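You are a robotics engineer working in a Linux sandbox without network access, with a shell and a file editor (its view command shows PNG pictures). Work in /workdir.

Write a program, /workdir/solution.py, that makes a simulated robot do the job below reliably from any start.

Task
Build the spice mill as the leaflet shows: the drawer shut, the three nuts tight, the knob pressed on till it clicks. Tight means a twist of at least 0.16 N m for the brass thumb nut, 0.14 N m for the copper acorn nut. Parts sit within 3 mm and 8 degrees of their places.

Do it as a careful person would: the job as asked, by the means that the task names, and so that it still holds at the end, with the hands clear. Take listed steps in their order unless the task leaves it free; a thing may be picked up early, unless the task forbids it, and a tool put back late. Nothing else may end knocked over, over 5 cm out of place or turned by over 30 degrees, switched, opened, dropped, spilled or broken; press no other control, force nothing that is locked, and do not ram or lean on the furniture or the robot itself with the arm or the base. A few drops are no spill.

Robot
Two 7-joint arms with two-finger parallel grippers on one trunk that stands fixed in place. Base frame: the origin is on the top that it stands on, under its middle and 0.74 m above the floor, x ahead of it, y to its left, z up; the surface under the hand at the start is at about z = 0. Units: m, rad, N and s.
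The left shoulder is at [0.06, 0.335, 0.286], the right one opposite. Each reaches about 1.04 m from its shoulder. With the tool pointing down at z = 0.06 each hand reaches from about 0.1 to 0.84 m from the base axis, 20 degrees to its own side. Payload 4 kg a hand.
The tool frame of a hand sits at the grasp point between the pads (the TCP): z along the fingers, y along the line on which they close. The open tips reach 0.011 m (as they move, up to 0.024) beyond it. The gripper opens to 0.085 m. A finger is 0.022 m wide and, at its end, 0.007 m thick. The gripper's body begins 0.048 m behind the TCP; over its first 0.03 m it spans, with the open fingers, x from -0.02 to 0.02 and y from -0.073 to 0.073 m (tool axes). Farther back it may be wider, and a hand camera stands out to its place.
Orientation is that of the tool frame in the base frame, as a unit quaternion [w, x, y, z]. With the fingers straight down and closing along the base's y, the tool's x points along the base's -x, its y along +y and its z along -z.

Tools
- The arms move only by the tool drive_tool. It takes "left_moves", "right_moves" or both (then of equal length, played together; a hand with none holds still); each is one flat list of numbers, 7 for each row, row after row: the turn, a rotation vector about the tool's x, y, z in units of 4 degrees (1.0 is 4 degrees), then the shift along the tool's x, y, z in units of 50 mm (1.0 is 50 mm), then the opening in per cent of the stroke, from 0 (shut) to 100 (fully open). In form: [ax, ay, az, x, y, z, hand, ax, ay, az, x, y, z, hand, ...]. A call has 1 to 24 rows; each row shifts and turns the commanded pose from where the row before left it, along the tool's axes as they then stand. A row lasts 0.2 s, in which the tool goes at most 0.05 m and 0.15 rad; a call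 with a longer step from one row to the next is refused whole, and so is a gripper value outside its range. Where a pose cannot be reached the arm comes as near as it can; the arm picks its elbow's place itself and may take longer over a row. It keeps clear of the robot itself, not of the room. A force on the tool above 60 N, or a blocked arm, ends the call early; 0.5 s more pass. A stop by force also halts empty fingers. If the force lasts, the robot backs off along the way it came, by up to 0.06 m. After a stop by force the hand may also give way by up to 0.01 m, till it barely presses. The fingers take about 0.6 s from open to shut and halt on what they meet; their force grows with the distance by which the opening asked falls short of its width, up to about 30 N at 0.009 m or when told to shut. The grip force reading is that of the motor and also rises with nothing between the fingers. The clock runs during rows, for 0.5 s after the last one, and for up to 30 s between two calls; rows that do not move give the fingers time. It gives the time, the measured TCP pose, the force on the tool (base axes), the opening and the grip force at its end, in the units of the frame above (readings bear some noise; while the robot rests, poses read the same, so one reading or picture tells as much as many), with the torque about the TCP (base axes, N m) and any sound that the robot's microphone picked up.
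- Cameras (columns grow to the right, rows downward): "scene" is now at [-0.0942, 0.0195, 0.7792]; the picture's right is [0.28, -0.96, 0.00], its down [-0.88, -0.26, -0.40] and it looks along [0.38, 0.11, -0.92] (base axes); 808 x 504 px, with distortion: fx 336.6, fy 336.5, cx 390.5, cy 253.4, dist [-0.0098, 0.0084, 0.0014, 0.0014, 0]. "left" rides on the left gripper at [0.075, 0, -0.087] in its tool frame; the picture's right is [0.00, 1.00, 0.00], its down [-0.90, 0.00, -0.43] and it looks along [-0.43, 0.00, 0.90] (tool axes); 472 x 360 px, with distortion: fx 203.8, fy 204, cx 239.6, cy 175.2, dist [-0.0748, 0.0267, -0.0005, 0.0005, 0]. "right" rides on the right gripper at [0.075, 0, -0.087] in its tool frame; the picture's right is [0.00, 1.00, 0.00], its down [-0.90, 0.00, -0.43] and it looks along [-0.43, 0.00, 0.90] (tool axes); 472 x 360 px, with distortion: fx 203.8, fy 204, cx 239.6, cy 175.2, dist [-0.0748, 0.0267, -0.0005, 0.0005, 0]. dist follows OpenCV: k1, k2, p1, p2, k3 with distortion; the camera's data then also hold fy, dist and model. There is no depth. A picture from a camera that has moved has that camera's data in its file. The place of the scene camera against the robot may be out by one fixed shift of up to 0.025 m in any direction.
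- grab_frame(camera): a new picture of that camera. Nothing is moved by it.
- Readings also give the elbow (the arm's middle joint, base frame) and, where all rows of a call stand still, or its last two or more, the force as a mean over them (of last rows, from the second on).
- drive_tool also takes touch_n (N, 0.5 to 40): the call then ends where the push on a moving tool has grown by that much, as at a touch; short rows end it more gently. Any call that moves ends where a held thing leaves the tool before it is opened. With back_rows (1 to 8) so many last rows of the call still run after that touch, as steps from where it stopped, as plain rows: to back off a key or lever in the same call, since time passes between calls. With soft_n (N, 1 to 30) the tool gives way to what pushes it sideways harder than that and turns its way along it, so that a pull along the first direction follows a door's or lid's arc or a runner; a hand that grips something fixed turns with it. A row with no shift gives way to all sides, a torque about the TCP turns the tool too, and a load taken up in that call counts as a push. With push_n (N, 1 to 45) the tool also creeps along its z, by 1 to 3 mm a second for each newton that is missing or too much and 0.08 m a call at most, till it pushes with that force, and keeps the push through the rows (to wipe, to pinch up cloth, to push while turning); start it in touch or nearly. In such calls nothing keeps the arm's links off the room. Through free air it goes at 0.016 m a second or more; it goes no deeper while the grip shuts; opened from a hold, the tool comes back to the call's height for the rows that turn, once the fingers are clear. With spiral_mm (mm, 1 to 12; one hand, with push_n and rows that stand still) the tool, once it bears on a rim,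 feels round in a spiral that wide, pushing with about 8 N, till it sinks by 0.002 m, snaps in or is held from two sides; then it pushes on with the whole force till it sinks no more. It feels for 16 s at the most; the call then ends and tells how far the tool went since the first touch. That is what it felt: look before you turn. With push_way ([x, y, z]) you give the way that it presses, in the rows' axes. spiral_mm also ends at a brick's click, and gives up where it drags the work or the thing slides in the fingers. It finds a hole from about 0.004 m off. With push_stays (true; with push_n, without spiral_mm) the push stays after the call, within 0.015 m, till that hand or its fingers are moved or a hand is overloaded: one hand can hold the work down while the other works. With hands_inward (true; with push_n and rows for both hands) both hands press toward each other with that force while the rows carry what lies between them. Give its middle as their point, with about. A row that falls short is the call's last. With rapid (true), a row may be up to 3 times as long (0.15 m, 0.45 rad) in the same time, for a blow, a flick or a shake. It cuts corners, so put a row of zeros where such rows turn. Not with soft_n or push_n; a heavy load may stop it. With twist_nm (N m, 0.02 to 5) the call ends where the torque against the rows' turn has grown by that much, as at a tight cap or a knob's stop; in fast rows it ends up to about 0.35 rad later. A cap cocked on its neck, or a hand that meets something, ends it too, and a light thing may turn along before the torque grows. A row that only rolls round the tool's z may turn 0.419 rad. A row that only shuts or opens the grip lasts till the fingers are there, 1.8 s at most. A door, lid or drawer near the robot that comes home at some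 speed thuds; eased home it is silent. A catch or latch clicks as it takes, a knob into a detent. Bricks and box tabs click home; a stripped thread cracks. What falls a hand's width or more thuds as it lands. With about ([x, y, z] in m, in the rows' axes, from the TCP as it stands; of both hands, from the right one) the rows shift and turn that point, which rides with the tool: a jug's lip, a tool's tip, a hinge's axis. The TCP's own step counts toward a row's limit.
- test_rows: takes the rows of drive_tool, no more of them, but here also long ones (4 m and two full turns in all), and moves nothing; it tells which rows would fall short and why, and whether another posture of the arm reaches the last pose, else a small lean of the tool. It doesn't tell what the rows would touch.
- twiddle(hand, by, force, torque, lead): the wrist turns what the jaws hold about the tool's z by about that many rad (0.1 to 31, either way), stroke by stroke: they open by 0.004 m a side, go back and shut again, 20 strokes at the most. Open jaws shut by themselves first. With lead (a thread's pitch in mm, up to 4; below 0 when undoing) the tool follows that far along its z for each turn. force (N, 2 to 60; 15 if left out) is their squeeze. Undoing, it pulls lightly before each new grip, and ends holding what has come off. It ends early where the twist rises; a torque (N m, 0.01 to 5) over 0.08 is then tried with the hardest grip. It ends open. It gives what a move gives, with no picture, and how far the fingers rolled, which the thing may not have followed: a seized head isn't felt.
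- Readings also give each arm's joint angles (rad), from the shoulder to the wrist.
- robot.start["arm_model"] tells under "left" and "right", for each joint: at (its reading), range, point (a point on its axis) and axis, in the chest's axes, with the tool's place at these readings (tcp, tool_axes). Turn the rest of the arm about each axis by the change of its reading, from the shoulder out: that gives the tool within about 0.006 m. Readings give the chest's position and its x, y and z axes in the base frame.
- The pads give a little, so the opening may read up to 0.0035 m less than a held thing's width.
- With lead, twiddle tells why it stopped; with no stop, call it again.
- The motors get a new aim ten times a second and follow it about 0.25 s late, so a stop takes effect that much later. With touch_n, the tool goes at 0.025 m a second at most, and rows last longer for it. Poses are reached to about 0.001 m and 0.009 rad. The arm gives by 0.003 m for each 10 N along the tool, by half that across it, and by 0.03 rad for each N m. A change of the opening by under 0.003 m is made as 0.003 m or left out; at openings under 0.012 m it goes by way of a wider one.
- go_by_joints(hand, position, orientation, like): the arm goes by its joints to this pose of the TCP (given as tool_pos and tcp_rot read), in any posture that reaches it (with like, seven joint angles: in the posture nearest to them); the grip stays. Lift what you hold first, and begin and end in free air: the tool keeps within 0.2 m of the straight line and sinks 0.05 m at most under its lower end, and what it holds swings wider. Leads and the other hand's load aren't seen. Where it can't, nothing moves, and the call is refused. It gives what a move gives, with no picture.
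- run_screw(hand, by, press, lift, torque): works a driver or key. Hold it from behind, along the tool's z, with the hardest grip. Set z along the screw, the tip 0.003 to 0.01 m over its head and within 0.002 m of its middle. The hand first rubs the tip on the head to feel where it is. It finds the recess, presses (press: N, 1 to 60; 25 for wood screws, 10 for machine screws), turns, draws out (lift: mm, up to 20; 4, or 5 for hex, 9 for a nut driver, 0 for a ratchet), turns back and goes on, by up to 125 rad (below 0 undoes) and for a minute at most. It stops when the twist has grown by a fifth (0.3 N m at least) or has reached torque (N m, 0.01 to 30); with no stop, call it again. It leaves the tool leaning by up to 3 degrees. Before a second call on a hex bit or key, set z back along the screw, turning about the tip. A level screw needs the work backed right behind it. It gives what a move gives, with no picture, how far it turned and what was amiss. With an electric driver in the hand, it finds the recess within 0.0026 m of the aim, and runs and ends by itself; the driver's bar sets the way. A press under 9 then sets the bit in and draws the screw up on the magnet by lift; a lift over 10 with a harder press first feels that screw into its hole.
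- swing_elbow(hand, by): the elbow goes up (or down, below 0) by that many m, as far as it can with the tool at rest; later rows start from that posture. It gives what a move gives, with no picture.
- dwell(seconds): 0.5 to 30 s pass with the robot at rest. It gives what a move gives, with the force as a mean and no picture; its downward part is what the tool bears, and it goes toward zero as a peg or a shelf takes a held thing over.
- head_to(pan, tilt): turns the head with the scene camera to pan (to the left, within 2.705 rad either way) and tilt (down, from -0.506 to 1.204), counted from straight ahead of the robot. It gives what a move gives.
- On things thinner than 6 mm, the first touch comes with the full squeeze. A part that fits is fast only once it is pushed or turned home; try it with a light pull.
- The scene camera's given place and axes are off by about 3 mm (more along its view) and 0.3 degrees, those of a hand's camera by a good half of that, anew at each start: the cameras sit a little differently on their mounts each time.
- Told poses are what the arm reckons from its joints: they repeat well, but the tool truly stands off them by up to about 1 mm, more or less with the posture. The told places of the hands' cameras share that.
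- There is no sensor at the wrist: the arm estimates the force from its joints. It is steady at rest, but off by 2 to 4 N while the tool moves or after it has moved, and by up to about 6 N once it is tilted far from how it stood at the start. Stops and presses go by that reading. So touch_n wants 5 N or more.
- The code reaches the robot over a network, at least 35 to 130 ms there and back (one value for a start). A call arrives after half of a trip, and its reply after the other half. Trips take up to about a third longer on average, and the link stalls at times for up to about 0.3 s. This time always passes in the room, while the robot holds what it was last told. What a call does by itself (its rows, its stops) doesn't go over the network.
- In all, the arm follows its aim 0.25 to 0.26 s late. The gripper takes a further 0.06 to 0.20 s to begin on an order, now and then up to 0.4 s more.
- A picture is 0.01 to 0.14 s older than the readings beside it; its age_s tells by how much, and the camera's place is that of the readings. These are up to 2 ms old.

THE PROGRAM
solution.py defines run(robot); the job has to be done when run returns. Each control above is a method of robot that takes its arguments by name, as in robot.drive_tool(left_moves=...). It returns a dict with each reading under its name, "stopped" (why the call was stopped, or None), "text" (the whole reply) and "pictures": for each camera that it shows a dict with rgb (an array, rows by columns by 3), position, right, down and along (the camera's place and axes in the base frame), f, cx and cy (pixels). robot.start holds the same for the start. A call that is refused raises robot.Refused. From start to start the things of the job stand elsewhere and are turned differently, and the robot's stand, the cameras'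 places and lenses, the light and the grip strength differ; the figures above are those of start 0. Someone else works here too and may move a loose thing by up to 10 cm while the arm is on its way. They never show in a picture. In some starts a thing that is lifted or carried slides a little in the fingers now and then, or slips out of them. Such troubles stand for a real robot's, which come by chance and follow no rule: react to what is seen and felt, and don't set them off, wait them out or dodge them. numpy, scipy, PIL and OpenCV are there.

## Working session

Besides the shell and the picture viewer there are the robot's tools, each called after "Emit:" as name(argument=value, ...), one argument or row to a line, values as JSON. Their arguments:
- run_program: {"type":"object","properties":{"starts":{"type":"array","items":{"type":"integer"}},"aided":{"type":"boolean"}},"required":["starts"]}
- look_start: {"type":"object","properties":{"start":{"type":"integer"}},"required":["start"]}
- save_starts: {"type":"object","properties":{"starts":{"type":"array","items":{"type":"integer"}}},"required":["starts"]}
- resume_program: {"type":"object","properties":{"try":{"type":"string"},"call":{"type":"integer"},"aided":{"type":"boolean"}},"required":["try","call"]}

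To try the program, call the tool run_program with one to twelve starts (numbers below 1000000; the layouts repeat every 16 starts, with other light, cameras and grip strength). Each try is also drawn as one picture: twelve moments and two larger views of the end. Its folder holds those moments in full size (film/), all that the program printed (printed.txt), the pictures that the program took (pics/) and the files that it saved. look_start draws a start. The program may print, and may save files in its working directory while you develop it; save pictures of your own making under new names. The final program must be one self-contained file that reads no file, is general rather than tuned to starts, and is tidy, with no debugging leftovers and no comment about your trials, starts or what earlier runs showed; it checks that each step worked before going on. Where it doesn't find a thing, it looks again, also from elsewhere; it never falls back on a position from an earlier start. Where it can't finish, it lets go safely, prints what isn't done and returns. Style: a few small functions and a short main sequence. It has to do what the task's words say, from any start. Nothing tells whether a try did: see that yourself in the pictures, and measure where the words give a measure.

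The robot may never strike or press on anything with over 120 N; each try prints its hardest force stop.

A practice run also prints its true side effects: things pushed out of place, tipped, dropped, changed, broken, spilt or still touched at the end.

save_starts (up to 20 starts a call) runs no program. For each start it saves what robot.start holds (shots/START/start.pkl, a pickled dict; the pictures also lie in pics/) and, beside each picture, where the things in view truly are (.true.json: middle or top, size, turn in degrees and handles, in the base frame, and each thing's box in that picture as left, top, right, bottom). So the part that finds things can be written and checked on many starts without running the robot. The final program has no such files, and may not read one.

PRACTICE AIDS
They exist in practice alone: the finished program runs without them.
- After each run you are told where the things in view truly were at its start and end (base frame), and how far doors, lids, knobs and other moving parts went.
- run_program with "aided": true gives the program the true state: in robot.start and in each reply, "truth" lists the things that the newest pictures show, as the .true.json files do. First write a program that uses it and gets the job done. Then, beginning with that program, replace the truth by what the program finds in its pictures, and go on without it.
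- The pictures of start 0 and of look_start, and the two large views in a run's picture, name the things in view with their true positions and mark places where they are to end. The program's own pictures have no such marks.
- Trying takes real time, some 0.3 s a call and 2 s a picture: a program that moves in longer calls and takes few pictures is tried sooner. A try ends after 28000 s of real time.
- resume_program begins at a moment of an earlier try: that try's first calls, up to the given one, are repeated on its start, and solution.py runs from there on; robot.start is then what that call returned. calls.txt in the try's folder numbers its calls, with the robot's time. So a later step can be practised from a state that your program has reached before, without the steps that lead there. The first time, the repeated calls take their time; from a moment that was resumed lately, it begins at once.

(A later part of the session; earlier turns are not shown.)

View /workdir/v/a.png

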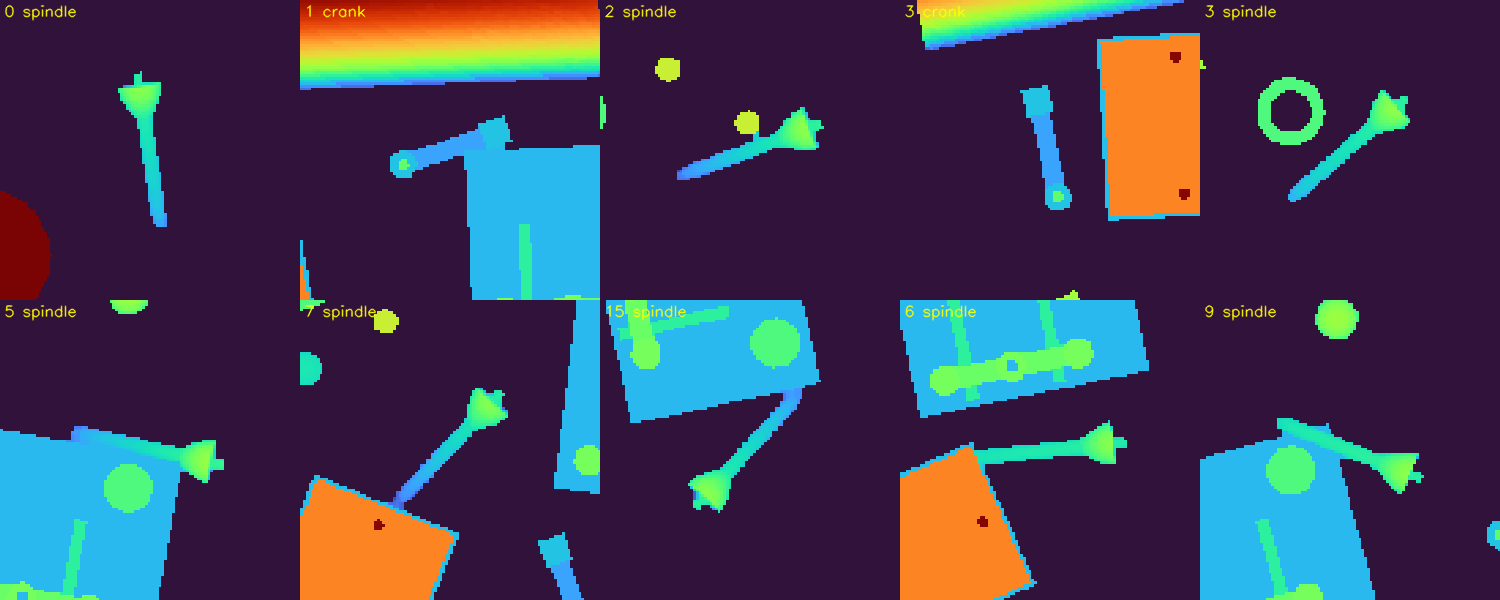

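```bash
cd /workdir && ls && cat src/a_geom.py src/b_shapes.py src/c_sight.py
```

```text
build.sh
devlib.py
dv.py
e1.py
e10.py
e11.py
e2.py
e3.py
e4.py
e5.py
e6.py
e7.py
e8.py
e9.py
harness.py
kin.pkl
lastpics.py
m1.py
m2.py
mk.sh
mock.py
o1.txt
o2.txt
pics
runs
shots
solution.py
src
start0
t1.py
t2.py
t3.py
t4.py
t5.py
t6.py
t7.py
tab.py
v
vw.py
x1.py
"""Builds the spice mill of the leaflet with two arms.

Each part has a small 3-D model. It is found by laying the model's edges over those in the
pictures, gripped in a way that also suits its seat, and lowered there by touch.
Poses are 4 x 4 matrices in the base frame; shapes are written in mm, all else in m.
"""
from collections import Counter, namedtuple
from dataclasses import dataclass
from functools import lru_cache
from itertools import product

import cv2
import numpy as np
from numpy.linalg import inv, norm
from scipy.spatial import KDTree
from scipy.spatial.transform import Rotation


class Trouble(Exception):
    """A step did not turn out as it should."""


# ---------------------------------------------------------------- poses

def shift(x=0.0, y=0.0, z=0.0):
    """A translation, or an array of them."""
    xyz = np.stack(np.broadcast_arrays(x, y, z), -1)
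    pose = np.tile(np.eye(4), xyz.shape[:-1] + (1, 1))
    pose[..., :3, 3] = xyz
    return pose


def mm(x=0, y=0, z=0):
    return shift(*(np.divide(value, 1000) for value in (x, y, z)))


def motion(six):
    """The pose(s) for x, y, z and a rotation vector."""
    six = np.asarray(six, float)
    pose = shift(*six.T[:3])
    pose[..., :3, :3] = Rotation.from_rotvec(six[..., 3:]).as_matrix()
    return pose


def turn(axis, degrees):
    """A rotation about 'x', 'y' or 'z', or an array of them."""
    return motion(np.multiply.outer(np.radians(degrees), np.eye(6)[3 + 'xyz'.index(axis)]))


def combos(*sets):
    """Every product of one pose from each set."""
    poses = np.eye(4)[None]
    for more in sets:
        poses = (poses[:, None] @ np.reshape(more, (1, -1, 4, 4))).reshape(-1, 4, 4)
    return poses


def moved(pose, points):
    return points @ np.swapaxes(pose[..., :3, :3], -1, -2) + pose[..., None, :3, 3]


def place(pose):
    return pose[..., :3, 3]


def heading(pose):
    return np.degrees(np.arctan2(pose[..., 1, 0], pose[..., 0, 0]))


def tilt(pose):
    return np.degrees(np.arccos(np.clip(pose[..., 2, 2], -1, 1)))


def rotvec(pose):
    return Rotation.from_matrix(pose[..., :3, :3]).as_rotvec()


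def unit(vectors):
    return vectors / (norm(vectors, axis=-1, keepdims=True) + 1e-12)


def all_round(step):
    return turn('z', np.arange(0, 360, step))


def upright(pose):
    """The pose set level on the table."""
    return shift(*place(pose)[:2]) @ turn('z', heading(pose))


SAME = np.eye(4)
DOWN = turn('y', 180)


# ---------------------------------------------------------------- shapes

CORNERS = [(1, 1), (-1, 1), (-1, -1), (1, -1)]


def loft(section, rings, x=0, y=0):
    """A solid as a grid of corners: the section scaled to each ring (half x, half y, z)."""
    return np.array([[(x + a * u, y + b * v, z) for u, v in section] for a, b, z in rings]) / 1000


def lathe(*profile, x=0, y=0):
    angles = np.arange(24) * np.pi / 12
    circle = 1.006 * np.c_[np.cos(angles), np.sin(angles)]
    return loft(circle, [(r, r, z) for r, z in profile], x, y)


def rod(radius, foot, top, x=0, y=0):
    return lathe((0, foot), (radius, foot), (radius, top), (0, top), x=x, y=y)


def block(wide, deep, foot, top, x=0, y=0, wall=0):
    """A block, or with a wall an open tray."""
    a, b = wide / 2, deep / 2
    lid = [(a - wall, b - wall, top), (a - wall, b - wall, wall), (0, 0, wall)] if wall else [(0, 0, top)]
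    return loft(CORNERS, [(0, 0, foot), (a, b, foot), (a, b, top)] + lid, x, y)


def square(wide, deep, z, y=0):
    return np.array([(u * wide / 2, y + v * deep / 2, z) for u, v in CORNERS + CORNERS[:1]])


def solid_edges(grid):
    """Each edge as its two ends and the normals of the two faces that meet there."""
    ahead = np.roll(grid, -1, 1)
    normal = unit(np.cross(ahead[1:] - grid[:-1], grid[1:] - ahead[:-1]))
    return np.concatenate([np.stack([grid[1:], ahead[1:], normal, np.roll(normal, -1, 0)], 2),
                           np.stack([grid[:-1], grid[1:], normal, np.roll(normal, 1, 1)], 2)]).reshape(-1, 4, 3)


def edge_samples(solids, lines, spacing):
    """The edges cut into short stretches. Drawn lines get opposite normals, and so always show."""
    edges = [edge for grid in solids for edge in solid_edges(grid)]
    edges += [np.array([a, b, (1, 1, 1), (-1, -1, -1)]) / 1000 for line in lines for a, b in zip(line, line[1:])]
    for a, b, left, right in edges:
        count = int(np.ceil(norm(b - a) / spacing))
        for i in range(count):
            yield a + (b - a) * (i + 0.5) / count, (b - a) / count, left, right


def quads(grid):
    ahead = np.roll(grid, -1, 1)
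    return np.stack([grid[:-1], ahead[:-1], ahead[1:], grid[1:]], 2).reshape(-1, 4, 3)


def surface(faces, spacing):
    """Points all over the faces."""
    points = []
    for a, b, c, d in faces:
        across, up = (2 + int(length / spacing) for length in (max(norm(b - a), norm(c - d)), norm(d - a)))
        points.append(np.linspace(np.linspace(a, b, across), np.linspace(d, c, across), up).reshape(-1, 3))
    points = np.concatenate(points)
    return points[np.unique(np.round(points * 2 / spacing), axis=0, return_index=True)[1]]


def hidden(points, eye, triangles):
    """Which points lie behind one of the triangles, seen from the eye."""
    corners = triangles - eye
    corners = corners[np.linalg.det(corners) < -1e-13]
    weights = np.float32(points - eye) @ np.float32(inv(corners).transpose(2, 1, 0))
    return ((weights.min(0) > 0) & (weights.sum(0) > 1.006)).any(1)


class Shape:
    def __init__(self, *solids, lines=(), spacing=0.002):
        faces = np.reshape([face for grid in solids for face in quads(grid)], (-1, 4, 3))
        self.triangles = np.concatenate([faces[:, [0, 1, 2]], faces[:, [0, 2, 3]]])
        self.edges = np.array(list(edge_samples(solids, lines, 1.5 * spacing)))
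        self.points = surface(faces, spacing) if solids else self.edges[:, 0]
        self.middle = (self.points.min(0) + self.points.max(0)) / 2
        self.round = len(solids) == 1 and solids[0].shape[1] > 4
        self.ends = np.array([self.points.min(0), self.points.max(0)]) * (not self.round, not self.round, 1)
        self.radius = norm(self.points - self.middle, axis=1).max()

    def outline(self, eye):
        """Points, stretches and weights of the outlines and creases seen from the eye."""
        point, stretch, left, right = self.edges.transpose(1, 0, 2)
        shown = [((eye - point) * normal).sum(1) > 0 for normal in (left, right)]
        crease = shown[0] & shown[1] & ((left * right).sum(1) < 0.4)
        weight = (shown[0] != shown[1]) + 0.4 * crease
        keep = np.flatnonzero(weight)
        keep = keep[~hidden(point[keep], eye, self.triangles)]
        return point[keep], stretch[keep], weight[keep]


FORWARD = turn('x', 90)
SHEET = moved(turn('x', 62), block(420, 297, 0, 2, y=150))
PILLAR_HALF = [(3.6, 0), (8, 0), (8, 3), (5.5, 6), (5.5, 11), (8, 18)]
OPEN_FINGER = np.array([
    [(10.76, 49.48, -25), (10.61, 49.28, 6)], [(10.7, 44.05, -25), (10.7, 44.05, 6)],
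    [(6, 42.66, 10.74), (-6, 42.66, 10.74)], [(-10.71, 42.73, 5), (-10.76, 42.64, -25)],
    [(9.19, 8.26, -48), (9.05, 15.52, -48)], [(5.5, 0.77, -47.92), (8.93, 7.47, -48)],
    [(19.52, 29.68, -48.97), (19.5, 20.4, -59.88)], [(19.47, 36.7, -58), (19.49, 31.29, -64.41)],
    [(13.31, 71.26, -47.91), (13.62, 71.64, -41.67)]])
SHAPES = {
    'open hand': Shape(lines=[*OPEN_FINGER, *OPEN_FINGER * (1, -1, 1)], spacing=0.001),
    'box': Shape(block(132, 113, 0, 8), block(117, 100, 8, 62), block(127, 107, 62, 72), rod(20, 71.9, 72.1),
                 rod(3, 72, 127, x=50), rod(3, 72, 127, x=-50)),
    'box front': Shape(lines=[moved(FORWARD, square(58, 35, 50, y=25.5)), moved(FORWARD, square(46, 13, 50, y=52.5))]),
    'drawer': Shape(block(56, 89, 0, 32, y=11.5, wall=4), block(68, 6, 0, 39, y=-36),
                    moved(FORWARD, lathe((0, 39), (3, 39), (3, 47), (7, 50), (7, 53), (4, 56), (0, 56), y=20))),
    'spindle': Shape(lathe((0, 0), (2.5, 0), (2.5, 9), (15, 9), (13.5, 16), (9.5, 24), (6, 30), (4.5, 30),
                           (4.5, 97), (4.2, 106), (3, 106), (3, 112), (0, 112))),
    'ring': Shape(lathe((16.4, 0), (19.6, 0), (19.6, 12), (24, 12), (24, 22), (16.4, 22), (16.4, 0))),
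    'hopper': Shape(lathe((24.5, 0), (27, 0), (27, 10), (32, 22), (35.5, 33), (35.5, 37), (33.5, 37), (30, 22),
                          (25, 10), (16.5, 9), (16.5, 7), (24.5, 7), (24.5, 0))),
    'pillar': Shape(lathe(*PILLAR_HALF, *[(r, 41 - z) for r, z in PILLAR_HALF[::-1]], (3.6, 0))),
    'bridge': Shape(*[lathe((r, 0), (10, 0), (10, 8), (r, 8), (r, 0), x=x) for x, r in ((-50, 3.7), (0, 6), (50, 3.7))],
                    block(36, 13.5, 0, 7, x=25), block(36, 13.5, 0, 7, x=-25)),
    'thumb nut': Shape(lathe((0, 0), (11.3, 0), (11.3, 12), (9, 14), (0, 15))),
    'crank': Shape(block(18, 18, 0, 9), block(58, 12, 0, 6, x=37), rod(9, 0, 9, x=72), rod(3, 9, 24, x=72),
                   lines=3 * [square(7.5, 7.5, 9.2)]),
    'acorn nut': Shape(lathe((0, 0), (10.2, 0), (10.2, 10), (9.3, 14), (7.7, 19), (4.5, 22.7), (0, 24))),
    'knob': Shape(lathe((0, 0), (8.5, 0), (8.5, 4), (7, 7), (12, 11), (14.4, 16), (14.4, 20), (12, 25.5), (7, 29.7), (0, 31))),
    'board': Shape(block(170, 140, 0, 8), block(7, 80, 8, 18, x=-45, y=-25), block(7, 80, 8, 18, x=20, y=-25),
                   rod(17, 8, 22, x=50, y=45), spacing=0.003),
    'leaflet': Shape(SHEET, spacing=0.004),
    'robot': Shape(rod(55, 0, 400, x=60, y=330), rod(55, 0, 400, x=60, y=-330), rod(50, 0, 400, x=-10), spacing=0.005),
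}


# ---------------------------------------------------------------- sight

class View:
    """A picture with its camera, and a field that tells how strong edges are and how they run."""

    def __init__(self, picture):
        self.pose = np.eye(4)
        self.pose[:3] = np.array([picture[key] for key in ('right', 'down', 'along', 'position')]).T
        self.focal, self.centre = picture['f'] + 1j * picture['fy'], picture['cx'] + 1j * picture['cy']
        self.lens = picture['dist'][:4]
        self.free = np.pad(np.ones(np.subtract(picture['rgb'].shape[:2], 6), np.uint8), 3)
        light = np.log(cv2.GaussianBlur(np.float32(picture['rgb']), (0, 0), 0.6) + 25)
        self.colour = light @ np.float32([[1 / 3, 1, 0], [1 / 3, -1, 1], [1 / 3, 0, -1]])
        slope = (cv2.Scharr(self.colour, -1, 1, 0) + 1j * cv2.Scharr(self.colour, -1, 0, 1)) / 32
        field = (slope ** 2).sum(2)
        strength = np.sqrt(abs(field))
        field /= (cv2.dilate(strength, np.ones((3, 3))) + 2 * np.median(strength) + 0.004) ** 2
        self.field = np.dstack([field.real, field.imag])

    def pixels(self, points):
        """Where the points show, as column + i row."""
        x, y, z = np.moveaxis((points - place(self.pose)) @ self.pose[:3, :3], -1, 0)
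        ray = (x + 1j * y) / np.maximum(z, 1e-3)
        k1, k2, p1, p2 = self.lens
        square = np.minimum(abs(ray) ** 2, 4)
        ray = ray * (1 + k1 * square + k2 * square ** 2) + 2 * square * (p2 + 1j * p1) + ray ** 2 * (p2 - 1j * p1)
        return self.centre + ray.real * self.focal.real + 1j * ray.imag * self.focal.imag

    def clear_of(self, faces):
        """The part of the picture that none of these faces covers."""
        clear, pixels = np.ones_like(self.free), self.pixels(faces).round()
        for face in np.int32(np.dstack([pixels.real, pixels.imag])):
            cv2.fillConvexPoly(clear, face, 0)
        return clear


def sample(image, pixels):
    pixels = np.atleast_2d(pixels)
    return cv2.remap(image, np.float32(pixels.real), np.float32(pixels.imag), cv2.INTER_LINEAR)


@dataclass(eq=False)
class Thing:
    kind: str
    pose: np.ndarray

    @property
    def shape(self):
        return SHAPES[self.kind]

    @property
    def middle(self):
        return moved(self.pose, self.shape.middle)[0]

    @property
    def points(self):
        return moved(self.pose, self.shape.points)

    @property
    def triangles(self):
        return moved(self.pose, self.shape.triangles)


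def expected_edges(thing, view, others):
    """The thing's edges that the view should show: points, directions in the picture, weights."""
    eye = place(view.pose)
    point, stretch, weight = thing.shape.outline(moved(inv(thing.pose), eye)[0])
    point, end = moved(thing.pose, point), moved(thing.pose, point + stretch)
    keep = sample(view.free, view.pixels(point) + np.c_[[0, 2, -2, 2j, -2j]]).all(0)
    sight = unit(thing.middle - eye)
    for other in others:
        if other is not thing and norm(np.cross(other.middle - eye, sight)) < thing.shape.radius + other.shape.radius:
            keep &= ~hidden(point, eye, other.triangles)
    run = view.pixels(end[keep]) - view.pixels(point[keep]) + 1e-9
    return point[keep], run / abs(run), weight[keep] * abs(run)


def matcher(things, views, others, frame):
    """A function that rates small motions of the things (in the frame) by how well the edges then meet."""
    probes = frame @ motion(1e-4 * np.eye(6)) @ inv(frame)
    terms = []
    for view in views:
        point, run, weight = map(np.concatenate, zip(*[expected_edges(thing, view, others) for thing in things]))
        if len(point):
            pixels = view.pixels(point)
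            rates = (view.pixels(moved(probes, point)) - pixels) / 1e-4
            terms.append((view, np.complex64(pixels), np.complex64(rates), np.complex64(-weight * run.conj() ** 2)))
    length = sum(abs(wanted).sum() for *_, wanted in terms) + 15

    def rate(steps):
        return sum(((sample(view.field, pixels + np.complex64(steps) @ rates).view(np.complex64)[..., 0] @ wanted).real
                    for view, pixels, rates, wanted in terms), np.zeros(len(steps))) / length
    return rate


def align(things, views, leeway, others=(), frame=None, tries=1500):
    """The motion, within about the leeway, that best lays the things on the pictures; and its rating."""
    frame = shift(*things[0].middle) if frame is None else frame
    rate, chance = matcher(things, views, others, frame), np.random.default_rng(0)
    best, count = np.zeros((1, 6)), tries
    for spread in (0.6, 0.3, 0.2, 0.12, 0.07, 0.04, 0.02):
        steps = np.r_[best, chance.choice(best, count) + chance.normal(0, spread, (count, 6)) * np.sign(leeway)]
        rating = rate(steps * leeway) - 0.01 * (steps ** 2).sum(1)
        best, count = steps[np.argsort(-rating)[:12]], min(tries // 4, 250)
    return frame @ motion(best[0] * leeway) @ inv(frame), rating.max()


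def fit(thing, views, leeway, **options):
    """Lays one thing on the pictures and returns the rating."""
    change, rating = align([thing], views, np.array(leeway), **options)
    thing.pose = change @ thing.pose
    return rating


def camera_mount(picture):
    """Where a hand's camera sits in the tool's frame, told by how the open fingers show in it."""
    view, hand = View(picture), Thing('open hand', SAME)
    view.pose = shift(0.075, 0, -0.087) @ turn('y', -25.5) @ turn('z', 90)
    for leeway, tries in (((4, 4, 7, 0, 0, 0), 12000), ((1, 1, 1, 5, 5, 5), 1500), ((0.5, 0.5, 0.5, 4, 4, 4), 1500)):
        fit(hand, [view], np.array(leeway) / 1000, tries=tries)
    return inv(hand.pose) @ view.pose
```

```bash
cd /workdir && cat src/d_find.py src/e_arms.py
```

```text
# ---------------------------------------------------------------- finding things

HUES = GREY, RED, YELLOW = (0, 0), (0.17, 0.07), (0.13, 0.26)
# Large things first: the hue against the table's, and the tilts at which the thing may come to rest.
LOOKS = {'box': (RED, [0]), 'board': (YELLOW, [0]), 'drawer': (RED, [0]), 'hopper': (YELLOW, [0]), 'bridge': (YELLOW, [0]),
         'ring': (GREY, [0]), 'spindle': (GREY, [97, 85, 60, 35]), 'crank': (GREY, [0]), 'knob': (GREY, [0, 65]),
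         'pillar': (RED, [0, 90]), 'acorn nut': (RED, [0, 90]), 'thumb nut': (YELLOW, [0, 90])}
ON_RAILS = shift(-0.012, [-0.05, -0.035, -0.02], 0.018)


def find_leaflet(view):
    """The leaflet is the sheet that faces the robot and is brighter than its surroundings on all sides."""
    poses = np.float32(combos(shift(*np.mgrid[0.2:1:0.015, -0.7:0.7:0.015]), all_round(4)))
    poses = poses[(place(poses) * poses[:, :3, 1]).sum(1) > 0.05]
    border = np.linspace(SHEET[1], np.roll(SHEET[1], 1, 0), 6, endpoint=False).reshape(-1, 3)
    inward, light = 0.07 * (SHEET[0, 0] - border), cv2.GaussianBlur(view.colour[..., 0], (0, 0), 1.5)
    score = []
    for some in np.array_split(poses, 20):
        inside, outside = (sample(light, view.pixels(moved(some, border + side * inward))) for side in (1, -1))
        score.extend((np.clip(inside - outside, 0, 0.15) * (outside > 3)).mean(1))
    found = [Thing('leaflet', pose) for pose in poses[np.argsort(score)[-15:]]]
    ratings = [[fit(leaflet, [view], (far, far, far / 3, 0, 0, 4 * far)) for far in (0.02, 0.006)][-1] for leaflet in found]
    return found[np.argmax(ratings)] if max(ratings) > 0.2 else None


def likeness(view, hue):
    """For each pixel, how much it stands out from the table in that hue."""
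    colour = view.colour - np.median(view.colour[view.free > 0], 0)
    relief = cv2.morphologyEx(colour[..., 0], cv2.MORPH_GRADIENT, np.ones((3, 3)))
    relief = cv2.morphologyEx(np.maximum(relief - np.median(relief), 0), cv2.MORPH_CLOSE, np.ones((7, 7)))
    contrast = np.minimum((relief / 0.12) ** 2 + (colour[..., 1:] ** 2).sum(2) / 0.1 ** 2, 1)
    return np.float32(view.free * contrast * np.exp(-((colour[..., 1:] - hue) ** 2).sum(2) / 0.12 ** 2))


class Search:
    """Finds things in a set of views, one after the other; what is found is then left out of the pictures."""
    STEP, LAYER, LAYERS = 0.004, 0.012, 8

    def __init__(self, views, known, area):
        self.views, self.known, self.area = views, [], area
        self.ground = moved(area, np.stack(np.mgrid[-0.68:0.68:self.STEP, -0.68:0.28:self.STEP, 0:1], -1)[:, :, 0])
        layers = np.concatenate([self.ground + (0, 0, (i + 0.5) * self.LAYER) for i in range(self.LAYERS)])
        self.pixels = [np.complex64(view.pixels(layers)) for view in views]
        self.images = [np.dstack([*(likeness(view, hue) for hue in HUES), view.free]) for view in views]
        for thing in known:
            self.add(thing)

    def add(self, thing):
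        self.known.append(thing)
        channels = [HUES.index(LOOKS[thing.kind][0]), 3] if thing.kind in LOOKS else slice(4)
        for view, image in zip(self.views, self.images):
            image[..., channels] *= cv2.erode(view.clear_of(thing.triangles), np.ones((5, 5)))[..., None]

    def volume(self, channel):
        """How much each spot over the table shows in one hue, in the views that see it."""
        total = sum(sample(np.dstack([image[..., channel], np.maximum(image[..., channel], image[..., 3])]), pixels)
                    for image, pixels in zip(self.images, self.pixels))
        return (total[..., 0] / (total[..., 1] + 0.7)).reshape(self.LAYERS, *self.ground.shape[:2])

    def guesses(self, kind):
        """Poses of such a thing at rest, and how well each fills a blot of its hue."""
        (hue, tilts), shape = LOOKS[kind], SHAPES[kind]
        volume, top = self.volume(HUES.index(hue)), np.maximum(Heights(self.known).top[cells(self.ground)], 0)
        spots = np.flatnonzero(np.pad(volume[:5].max(0)[28:-28, 28:-28] > 0.25, 28))
        blur = np.ptp(shape.points[:, 1]) / self.STEP / 1.5
        volume = np.ravel([layer - 0.8 * cv2.GaussianBlur(layer, (0, 0), blur) for layer in volume])
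        probes, scores, poses = np.random.default_rng(0).choice(shape.points, 60), [], []
        for degrees in tilts:
            rest = turn('x', degrees) @ shift(*-shape.middle)
            rest[2, 3] -= moved(rest, shape.points)[:, 2].min()
            for pose in all_round(360 if shape.round and not degrees else 10) @ rest:
                x, y, z = np.float32(moved(pose, probes)).T
                under = spots[:, None] + np.int32(np.round(x / self.STEP) * top.shape[1] + np.round(y / self.STEP))
                lift = np.maximum((top.ravel()[under] - z).max(1), 0)
                layer = np.minimum(np.int32((z + lift[:, None]) / self.LAYER), self.LAYERS - 1)
                score = volume[layer * top.size + under].mean(1) * (lift < 0.08)
                best = np.argsort(-score)[:300]
                scores.extend(score[best])
                poses.extend(shift(*self.ground.reshape(-1, 3)[spots[best], :2].T, lift[best]) @ turn('z', heading(self.area)) @ pose)
        return np.reshape(poses, (-1, 4, 4)), np.array(scores)

    def rate(self, thing, tries):
        loose = tilt(thing.pose) > 10
        leeway = (0.008, 0.008, 0.0005 + 0.005 * loose, 0.2 * loose, 0.2 * loose, 0.12)
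        return fit(thing, self.views, leeway, others=self.known, tries=tries) - 0.04 * (loose and not LOOKS[thing.kind][1][0])

    def find(self, kind):
        """The thing of that kind whose edges fit best, or None."""
        poses, scores = self.guesses(kind)
        ends, found = moved(poses, SHAPES[kind].ends), []
        while len(found) < 16 * len(LOOKS[kind][1]) and scores.max(initial=0) > 0.08:
            best = scores.argmax()
            found.append(Thing(kind, poses[best]))
            scores[norm(ends - ends[best], axis=2).max(1) < 0.008 + 0.15 * SHAPES[kind].radius] = 0
        found += [Thing(kind, pose) for thing in self.known if (kind, thing.kind) == ('bridge', 'board') for pose in thing.pose @ ON_RAILS]
        found = sorted(found, key=lambda thing: self.rate(thing, 400))[-6:]
        ratings = [self.rate(thing, 3000) for thing in found]
        if max(ratings, default=0) > 0.19:
            self.add(found[np.argmax(ratings)])
            return self.known[-1]


# ---------------------------------------------------------------- arms

STROKE, PLAY = 0.0853, 0.011
UPPER_ARM, FOREARM, WRIST = 0.4208, 0.3143, 0.3095
READY, PARKED = (0.25, 1.42, 0, 1.47, 0), (-0.2, 0.9, 0, 1.5, 0)
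MARGINS = np.array([0.002, 0.004, 0.008, 0.016, 0.06])
CELL = 0.002


def fingertip(opening):
    """How far the fingertips reach beyond the TCP."""
    return np.interp(opening, [0, 0.017, 0.03, 0.043, 0.06, 0.072, STROKE], [0.0241, 0.0245, 0.0238, 0.0223, 0.0192, 0.016, 0.011])


def hand_solids(opening):
    """The two fingers, the palm, the body and the cameras, in the tool's frame."""
    half, tip = 500 * opening, 1000 * fingertip(opening)
    sections = [(19.5, 4, 68, -78), (17, half - 1, half + 31, tip - 49), (19.5, half + 1, half + 17, tip - 41),
                (11, half, half + 17, tip - 38), (11, half, half + 14, tip - 20), (11, half, half + 7.5, tip - 10), (11, half, half + 7.5, tip)]
    finger = np.array([[(x, outer, z), (-x, outer, z), (-x, inner, z), (x, inner, z)] for x, inner, outer, z in sections]) / 1000
    return [finger, finger * (-1, -1, 1), loft(CORNERS, [(20, 27, -78), (20, 27, -56), (11, 27, -48), (0, 0, -48)]),
            block(76, 84, -150, -76), block(48, 46, -118, -74, x=78), block(60, 100, -190, -130, x=60)]


@lru_cache(None)
def hand_points(opening):
    return np.float32(np.concatenate([surface(quads(grid), 0.007 if i < 2 else 0.01) for i, grid in enumerate(hand_solids(opening))]))


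Grip = namedtuple('Grip', 'spots width depth')
# Where a part may be gripped, how wide it is there, and how far the fingertips go past that spot.
GRIPS = {
    'box': Grip(combos(all_round(180), mm(0, 35.1, 67), all_round(180)), 0.0368, 0.008),
    'drawer': Grip(mm(0, -20, 23) @ turn('z', [90, 270]), 0.0561, 0.011),
    'spindle': Grip(mm(z=[62, 48, 78]), 0.0095, 0.005),
    'ring': Grip(mm(z=19), 0.0493, 0.005),
    'hopper': Grip(mm(z=33), 0.071, 0.008),
    'pillar': Grip(mm(z=29), 0.0163, 0.012),
    'bridge': Grip(mm(z=4), 0.0205, 0.005),
    'thumb nut': Grip(mm(z=9), 0.0225, 0.005),
    'crank': Grip(mm(z=6) @ all_round(180), 0.018, 0.0035),
    'acorn nut': Grip(mm(z=8), 0.0205, 0.005),
    'knob': Grip(mm(z=18), 0.0288, 0.009),
}


@lru_cache(None)
def grips(kind):
    """The tool's poses on a part, at all slants that keep the hand itself off the part; and a cost for each."""
    spots, width, depth = GRIPS[kind]
    body, part, found = hand_points(width + PLAY), KDTree(SHAPES[kind].points), []
    body = body[body[:, 2] < fingertip(width) - 0.04]
    for spot, slant, shallow in product(spots.reshape(-1, 4, 4), range(-90, 91, 15), (0, 1)):
        pose = spot @ turn('y', slant) @ DOWN @ shift(0.006 * shallow * np.sign(slant), 0, depth * (1 - 0.3 * shallow) - fingertip(width))
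        if part.query(moved(pose, body), distance_upper_bound=0.01)[0].min() > 0.004:
            found.append((pose, 0.7 * shallow + abs(slant) / 45))
    return [np.array(column) for column in zip(*found)]


def twins(kind):
    """The turns that leave a part as it was."""
    ends = [SAME, mm(z=41) @ DOWN] if kind == 'pillar' else SAME
    return combos(all_round(15 if SHAPES[kind].round else 180 if kind == 'bridge' else 360), ends)


def cells(points):
    """The rows and columns of the height map under the points."""
    return np.clip(np.int32((points[..., 0] + 0.3) / CELL), 0, 749), np.clip(np.int32((points[..., 1] + 1) / CELL), 0, 999)


class Heights:
    """A map of how high everything stands, grown by each of the margins."""

    def __init__(self, things):
        x, y = np.mgrid[-0.3:1.2:750j, -1:1:1000j]
        top = np.full(x.shape, -1, np.float32)
        for thing in things:
            points = thing.points
            np.maximum.at(top, cells(points), points[:, 2])
            if thing.kind == 'leaflet':
                behind = inv(thing.pose)[1]
                top[behind[0] * x + behind[1] * y + behind[3] > 0.21] = 2
        self.top, self.grown = top, []
        for margin in MARGINS:
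            size = 2 * round(margin / CELL) + 1
            kind = cv2.MORPH_ELLIPSE if 3 < size < 20 else cv2.MORPH_RECT
            self.grown.append(cv2.dilate(top, cv2.getStructuringElement(kind, (size, size))) + margin)

    def gap(self, points, grade):
        """For each set of points, how far it could sink and still keep that margin."""
        return (points[..., 2] - self.grown[grade][cells(points)]).min(-1)

    def risk(self, poses, points):
        """A cost for the points at each of the poses: 0 if well clear, infinite if they touch."""
        points = moved(np.float32(poses), points)
        risk = np.select([self.gap(points, grade) < 0 for grade in range(4)], [np.inf, 3, 1, 0.3], 0)
        return np.where(points[..., 2].min(-1) < 0.001, np.inf, risk)


class Hand:
    """An arm with its gripper and camera. Its joints are reckoned with the elbow straight up."""

    def __init__(self, robot, side):
        self.robot, self.side, self.reading = robot, side, robot.start
        self.sign = 1 if side == 'left' else -1
        self.shoulder = np.array([0.06, 0.33 * self.sign, 0.286])
        self.mount = camera_mount(robot.start['pictures'][side])
        self.asked, self.parked, self.home = STROKE, False, 0.0
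        self.load, self.grip = None, SAME

    @property
    def pose(self):
        pose = shift(*self.reading[self.side + '_tool_pos'])
        pose[:3, :3] = Rotation.from_quat(np.roll(self.reading[self.side + '_tcp_rot'], -1)).as_matrix()
        return pose

    @property
    def opening(self):
        return self.reading[self.side + '_opening']

    def joints(self, tools):
        x, y, z = (place(tools) - WRIST * tools[..., :3, 2] - self.shoulder).T
        swing, out = np.arctan2(y, x), np.hypot(x, y)
        bend = np.arccos(np.clip((out ** 2 + z ** 2 - UPPER_ARM ** 2 - FOREARM ** 2) / (2 * UPPER_ARM * FOREARM), -1, 1))
        lean = np.arctan2(out, z) - np.arctan2(FOREARM * np.sin(bend), UPPER_ARM + FOREARM * np.cos(bend))
        wrist = turn('y', -np.degrees(lean + bend)) @ turn('z', -np.degrees(swing)) @ tools
        return np.stack([swing * self.sign, lean, bend, np.arctan2(wrist[..., 1, 2], wrist[..., 0, 2]),
                         np.radians(tilt(wrist)), np.arctan2(-wrist[..., 2, 1], wrist[..., 2, 0])], -1)

    def tool(self, joints):
        swing, lean, bend, twist, nod, roll = np.degrees(joints).T
        return (shift(*self.shoulder) @ turn('z', swing * self.sign) @ turn('y', lean) @ shift(z=UPPER_ARM) @ turn('y', bend)
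                @ shift(z=FOREARM) @ turn('z', twist) @ turn('y', nod) @ shift(z=WRIST) @ turn('z', roll + 180))

    def strain(self, tools, heights):
        """A cost for each tool pose: infinite where the arm can't take it or would touch something."""
        swing, lean, bend, twist, nod, roll = self.joints(tools).T
        wrist = place(tools) - WRIST * tools[:, :3, 2]
        elbow = self.shoulder + UPPER_ARM * np.c_[np.sin(lean) * np.cos(swing), np.sin(lean) * np.sin(swing) * self.sign, np.cos(lean)]
        links = np.r_[np.linspace(wrist + 0.15 * tools[:, :3, 2], wrist, 4), np.linspace(wrist, elbow, 6)]
        able = ((bend > 0.3) & (bend < 2.45) & (lean > 0.05) & (abs(swing) < 1.9) & (abs(twist) < 2.2) & (nod > 0.15) & (nod < 1.95)
                & (abs(roll) < 2.75) & (heights.gap(links.swapaxes(0, 1), 4) > 0) & (wrist[:, 2] > 0.07))
        slant = (180 - tilt(tools)) / 45
        cost = (roll / 2.6) ** 4 + (twist / 1.8) ** 2 + ((bend - 1.45) / 1.05) ** 6 + slant ** 2 + slant
        return np.where(able, cost, np.inf)

    def call(self, name, **arguments):
        self.reading = getattr(self.robot, name)(**arguments)
        if self.load and self.opening < GRIPS[self.load.kind].width - 0.006:
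            kind, self.load = self.load.kind, None
            raise Trouble(f'the {kind} slipped out of the fingers')
        return self.reading['stopped']

    def drive(self, *poses, step=0.04, swing=0.13, **options):
        """Goes straight from pose to pose. Returns why it was stopped, if it was."""
        rows, now = [], self.pose
        for pose in poses:
            spin, way = rotvec(inv(now) @ pose), place(pose) - place(now)
            count = int(max(norm(way) / step, norm(spin) / swing)) + 1
            for i in range(count):
                axes = now[:3, :3] @ Rotation.from_rotvec(spin * i / count).as_matrix()
                rows.append([*np.degrees(spin) / 4 / count, *way @ axes / 0.05 / count, 100 * self.asked / STROKE])
            now = pose
        for first in range(0, len(rows), 24):
            if self.call('drive_tool', **{self.side + '_moves': np.ravel(rows[first:first + 24]).tolist()}, **options):
                break
        return self.reading['stopped']

    def rise(self, height, **options):
        return self.drive(shift(z=height) @ self.pose, **options)

    def press(self, force, rows=2, **options):
        """Pushes straight down."""
        self.drive(*[self.pose] * rows, push_n=force, push_way=(-self.pose[2, :3]).tolist(), **options)

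    def open_to(self, opening):
        self.asked = min(opening, STROKE)
        self.drive(self.pose)

    def settle(self, pose):
        """Takes out what a move has left over."""
        for _ in range(4):
            if norm(place(pose) - place(self.pose)) > 0.0006:
                self.drive(shift(*0.25 * (place(self.pose) - place(pose))) @ pose)

    def headroom(self, poses, heights):
        """How much higher than these poses the hand and its load are clear of everything."""
        load = moved(self.grip, self.load.shape.points) if self.load else np.zeros((0, 3))
        points = moved(poses, np.r_[hand_points(round(self.opening, 3)), load])
        return np.clip(np.maximum(-heights.gap(points, 3), 0.02 - points[..., 2].min(-1)), 0, 0.3)

    def travel(self, goal, heights):
        """Lifts the hand and its load as far as is needed, swings it over and lowers it to the goal."""
        ends = self.joints(np.array([self.pose, goal]))
        way = self.tool(np.linspace(*ends, 3 + int(abs((ends[1] - ends[0]) * (30, 30, 15, 8, 8, 6)).max())))
        way[:, 2, 3] = np.linspace(self.pose[2, 3], goal[2, 3], len(way))
        level = way[:, 2, 3] + self.headroom(way, heights)
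        level = np.minimum(np.maximum.accumulate(level), np.maximum.accumulate(level[::-1])[::-1])
        way[:, 2, 3] = [level[max(i - 2, 0):i + 3].max() for i in range(len(way))]
        stopped = self.drive(way[0]) or self.drive(*way[1:])
        if stopped or norm(place(way[-1]) - place(self.pose)) > 0.03 or self.drive(goal, step=0.025):
            raise Trouble(f'the {self.side} arm was held up on its way: {self.reading["stopped"]}')

    def fold(self, posture):
        pose = self.tool([self.home, *posture])
        self.call('go_by_joints', hand=self.side, position=place(pose).tolist(), like=[-self.home, posture[0], 0, *posture[1:]],
                  orientation=np.roll(Rotation.from_matrix(pose[:3, :3]).as_quat(), 1).tolist())
        self.parked = posture is PARKED

    def look(self):
        picture = self.robot.grab_frame(camera=self.side)['pictures'][self.side]
        view = View(picture)
        view.pose = self.pose @ self.mount
        for grid in hand_solids(self.opening)[:4]:
            view.free &= view.clear_of(moved(self.pose, quads(grid)))
        return view
```

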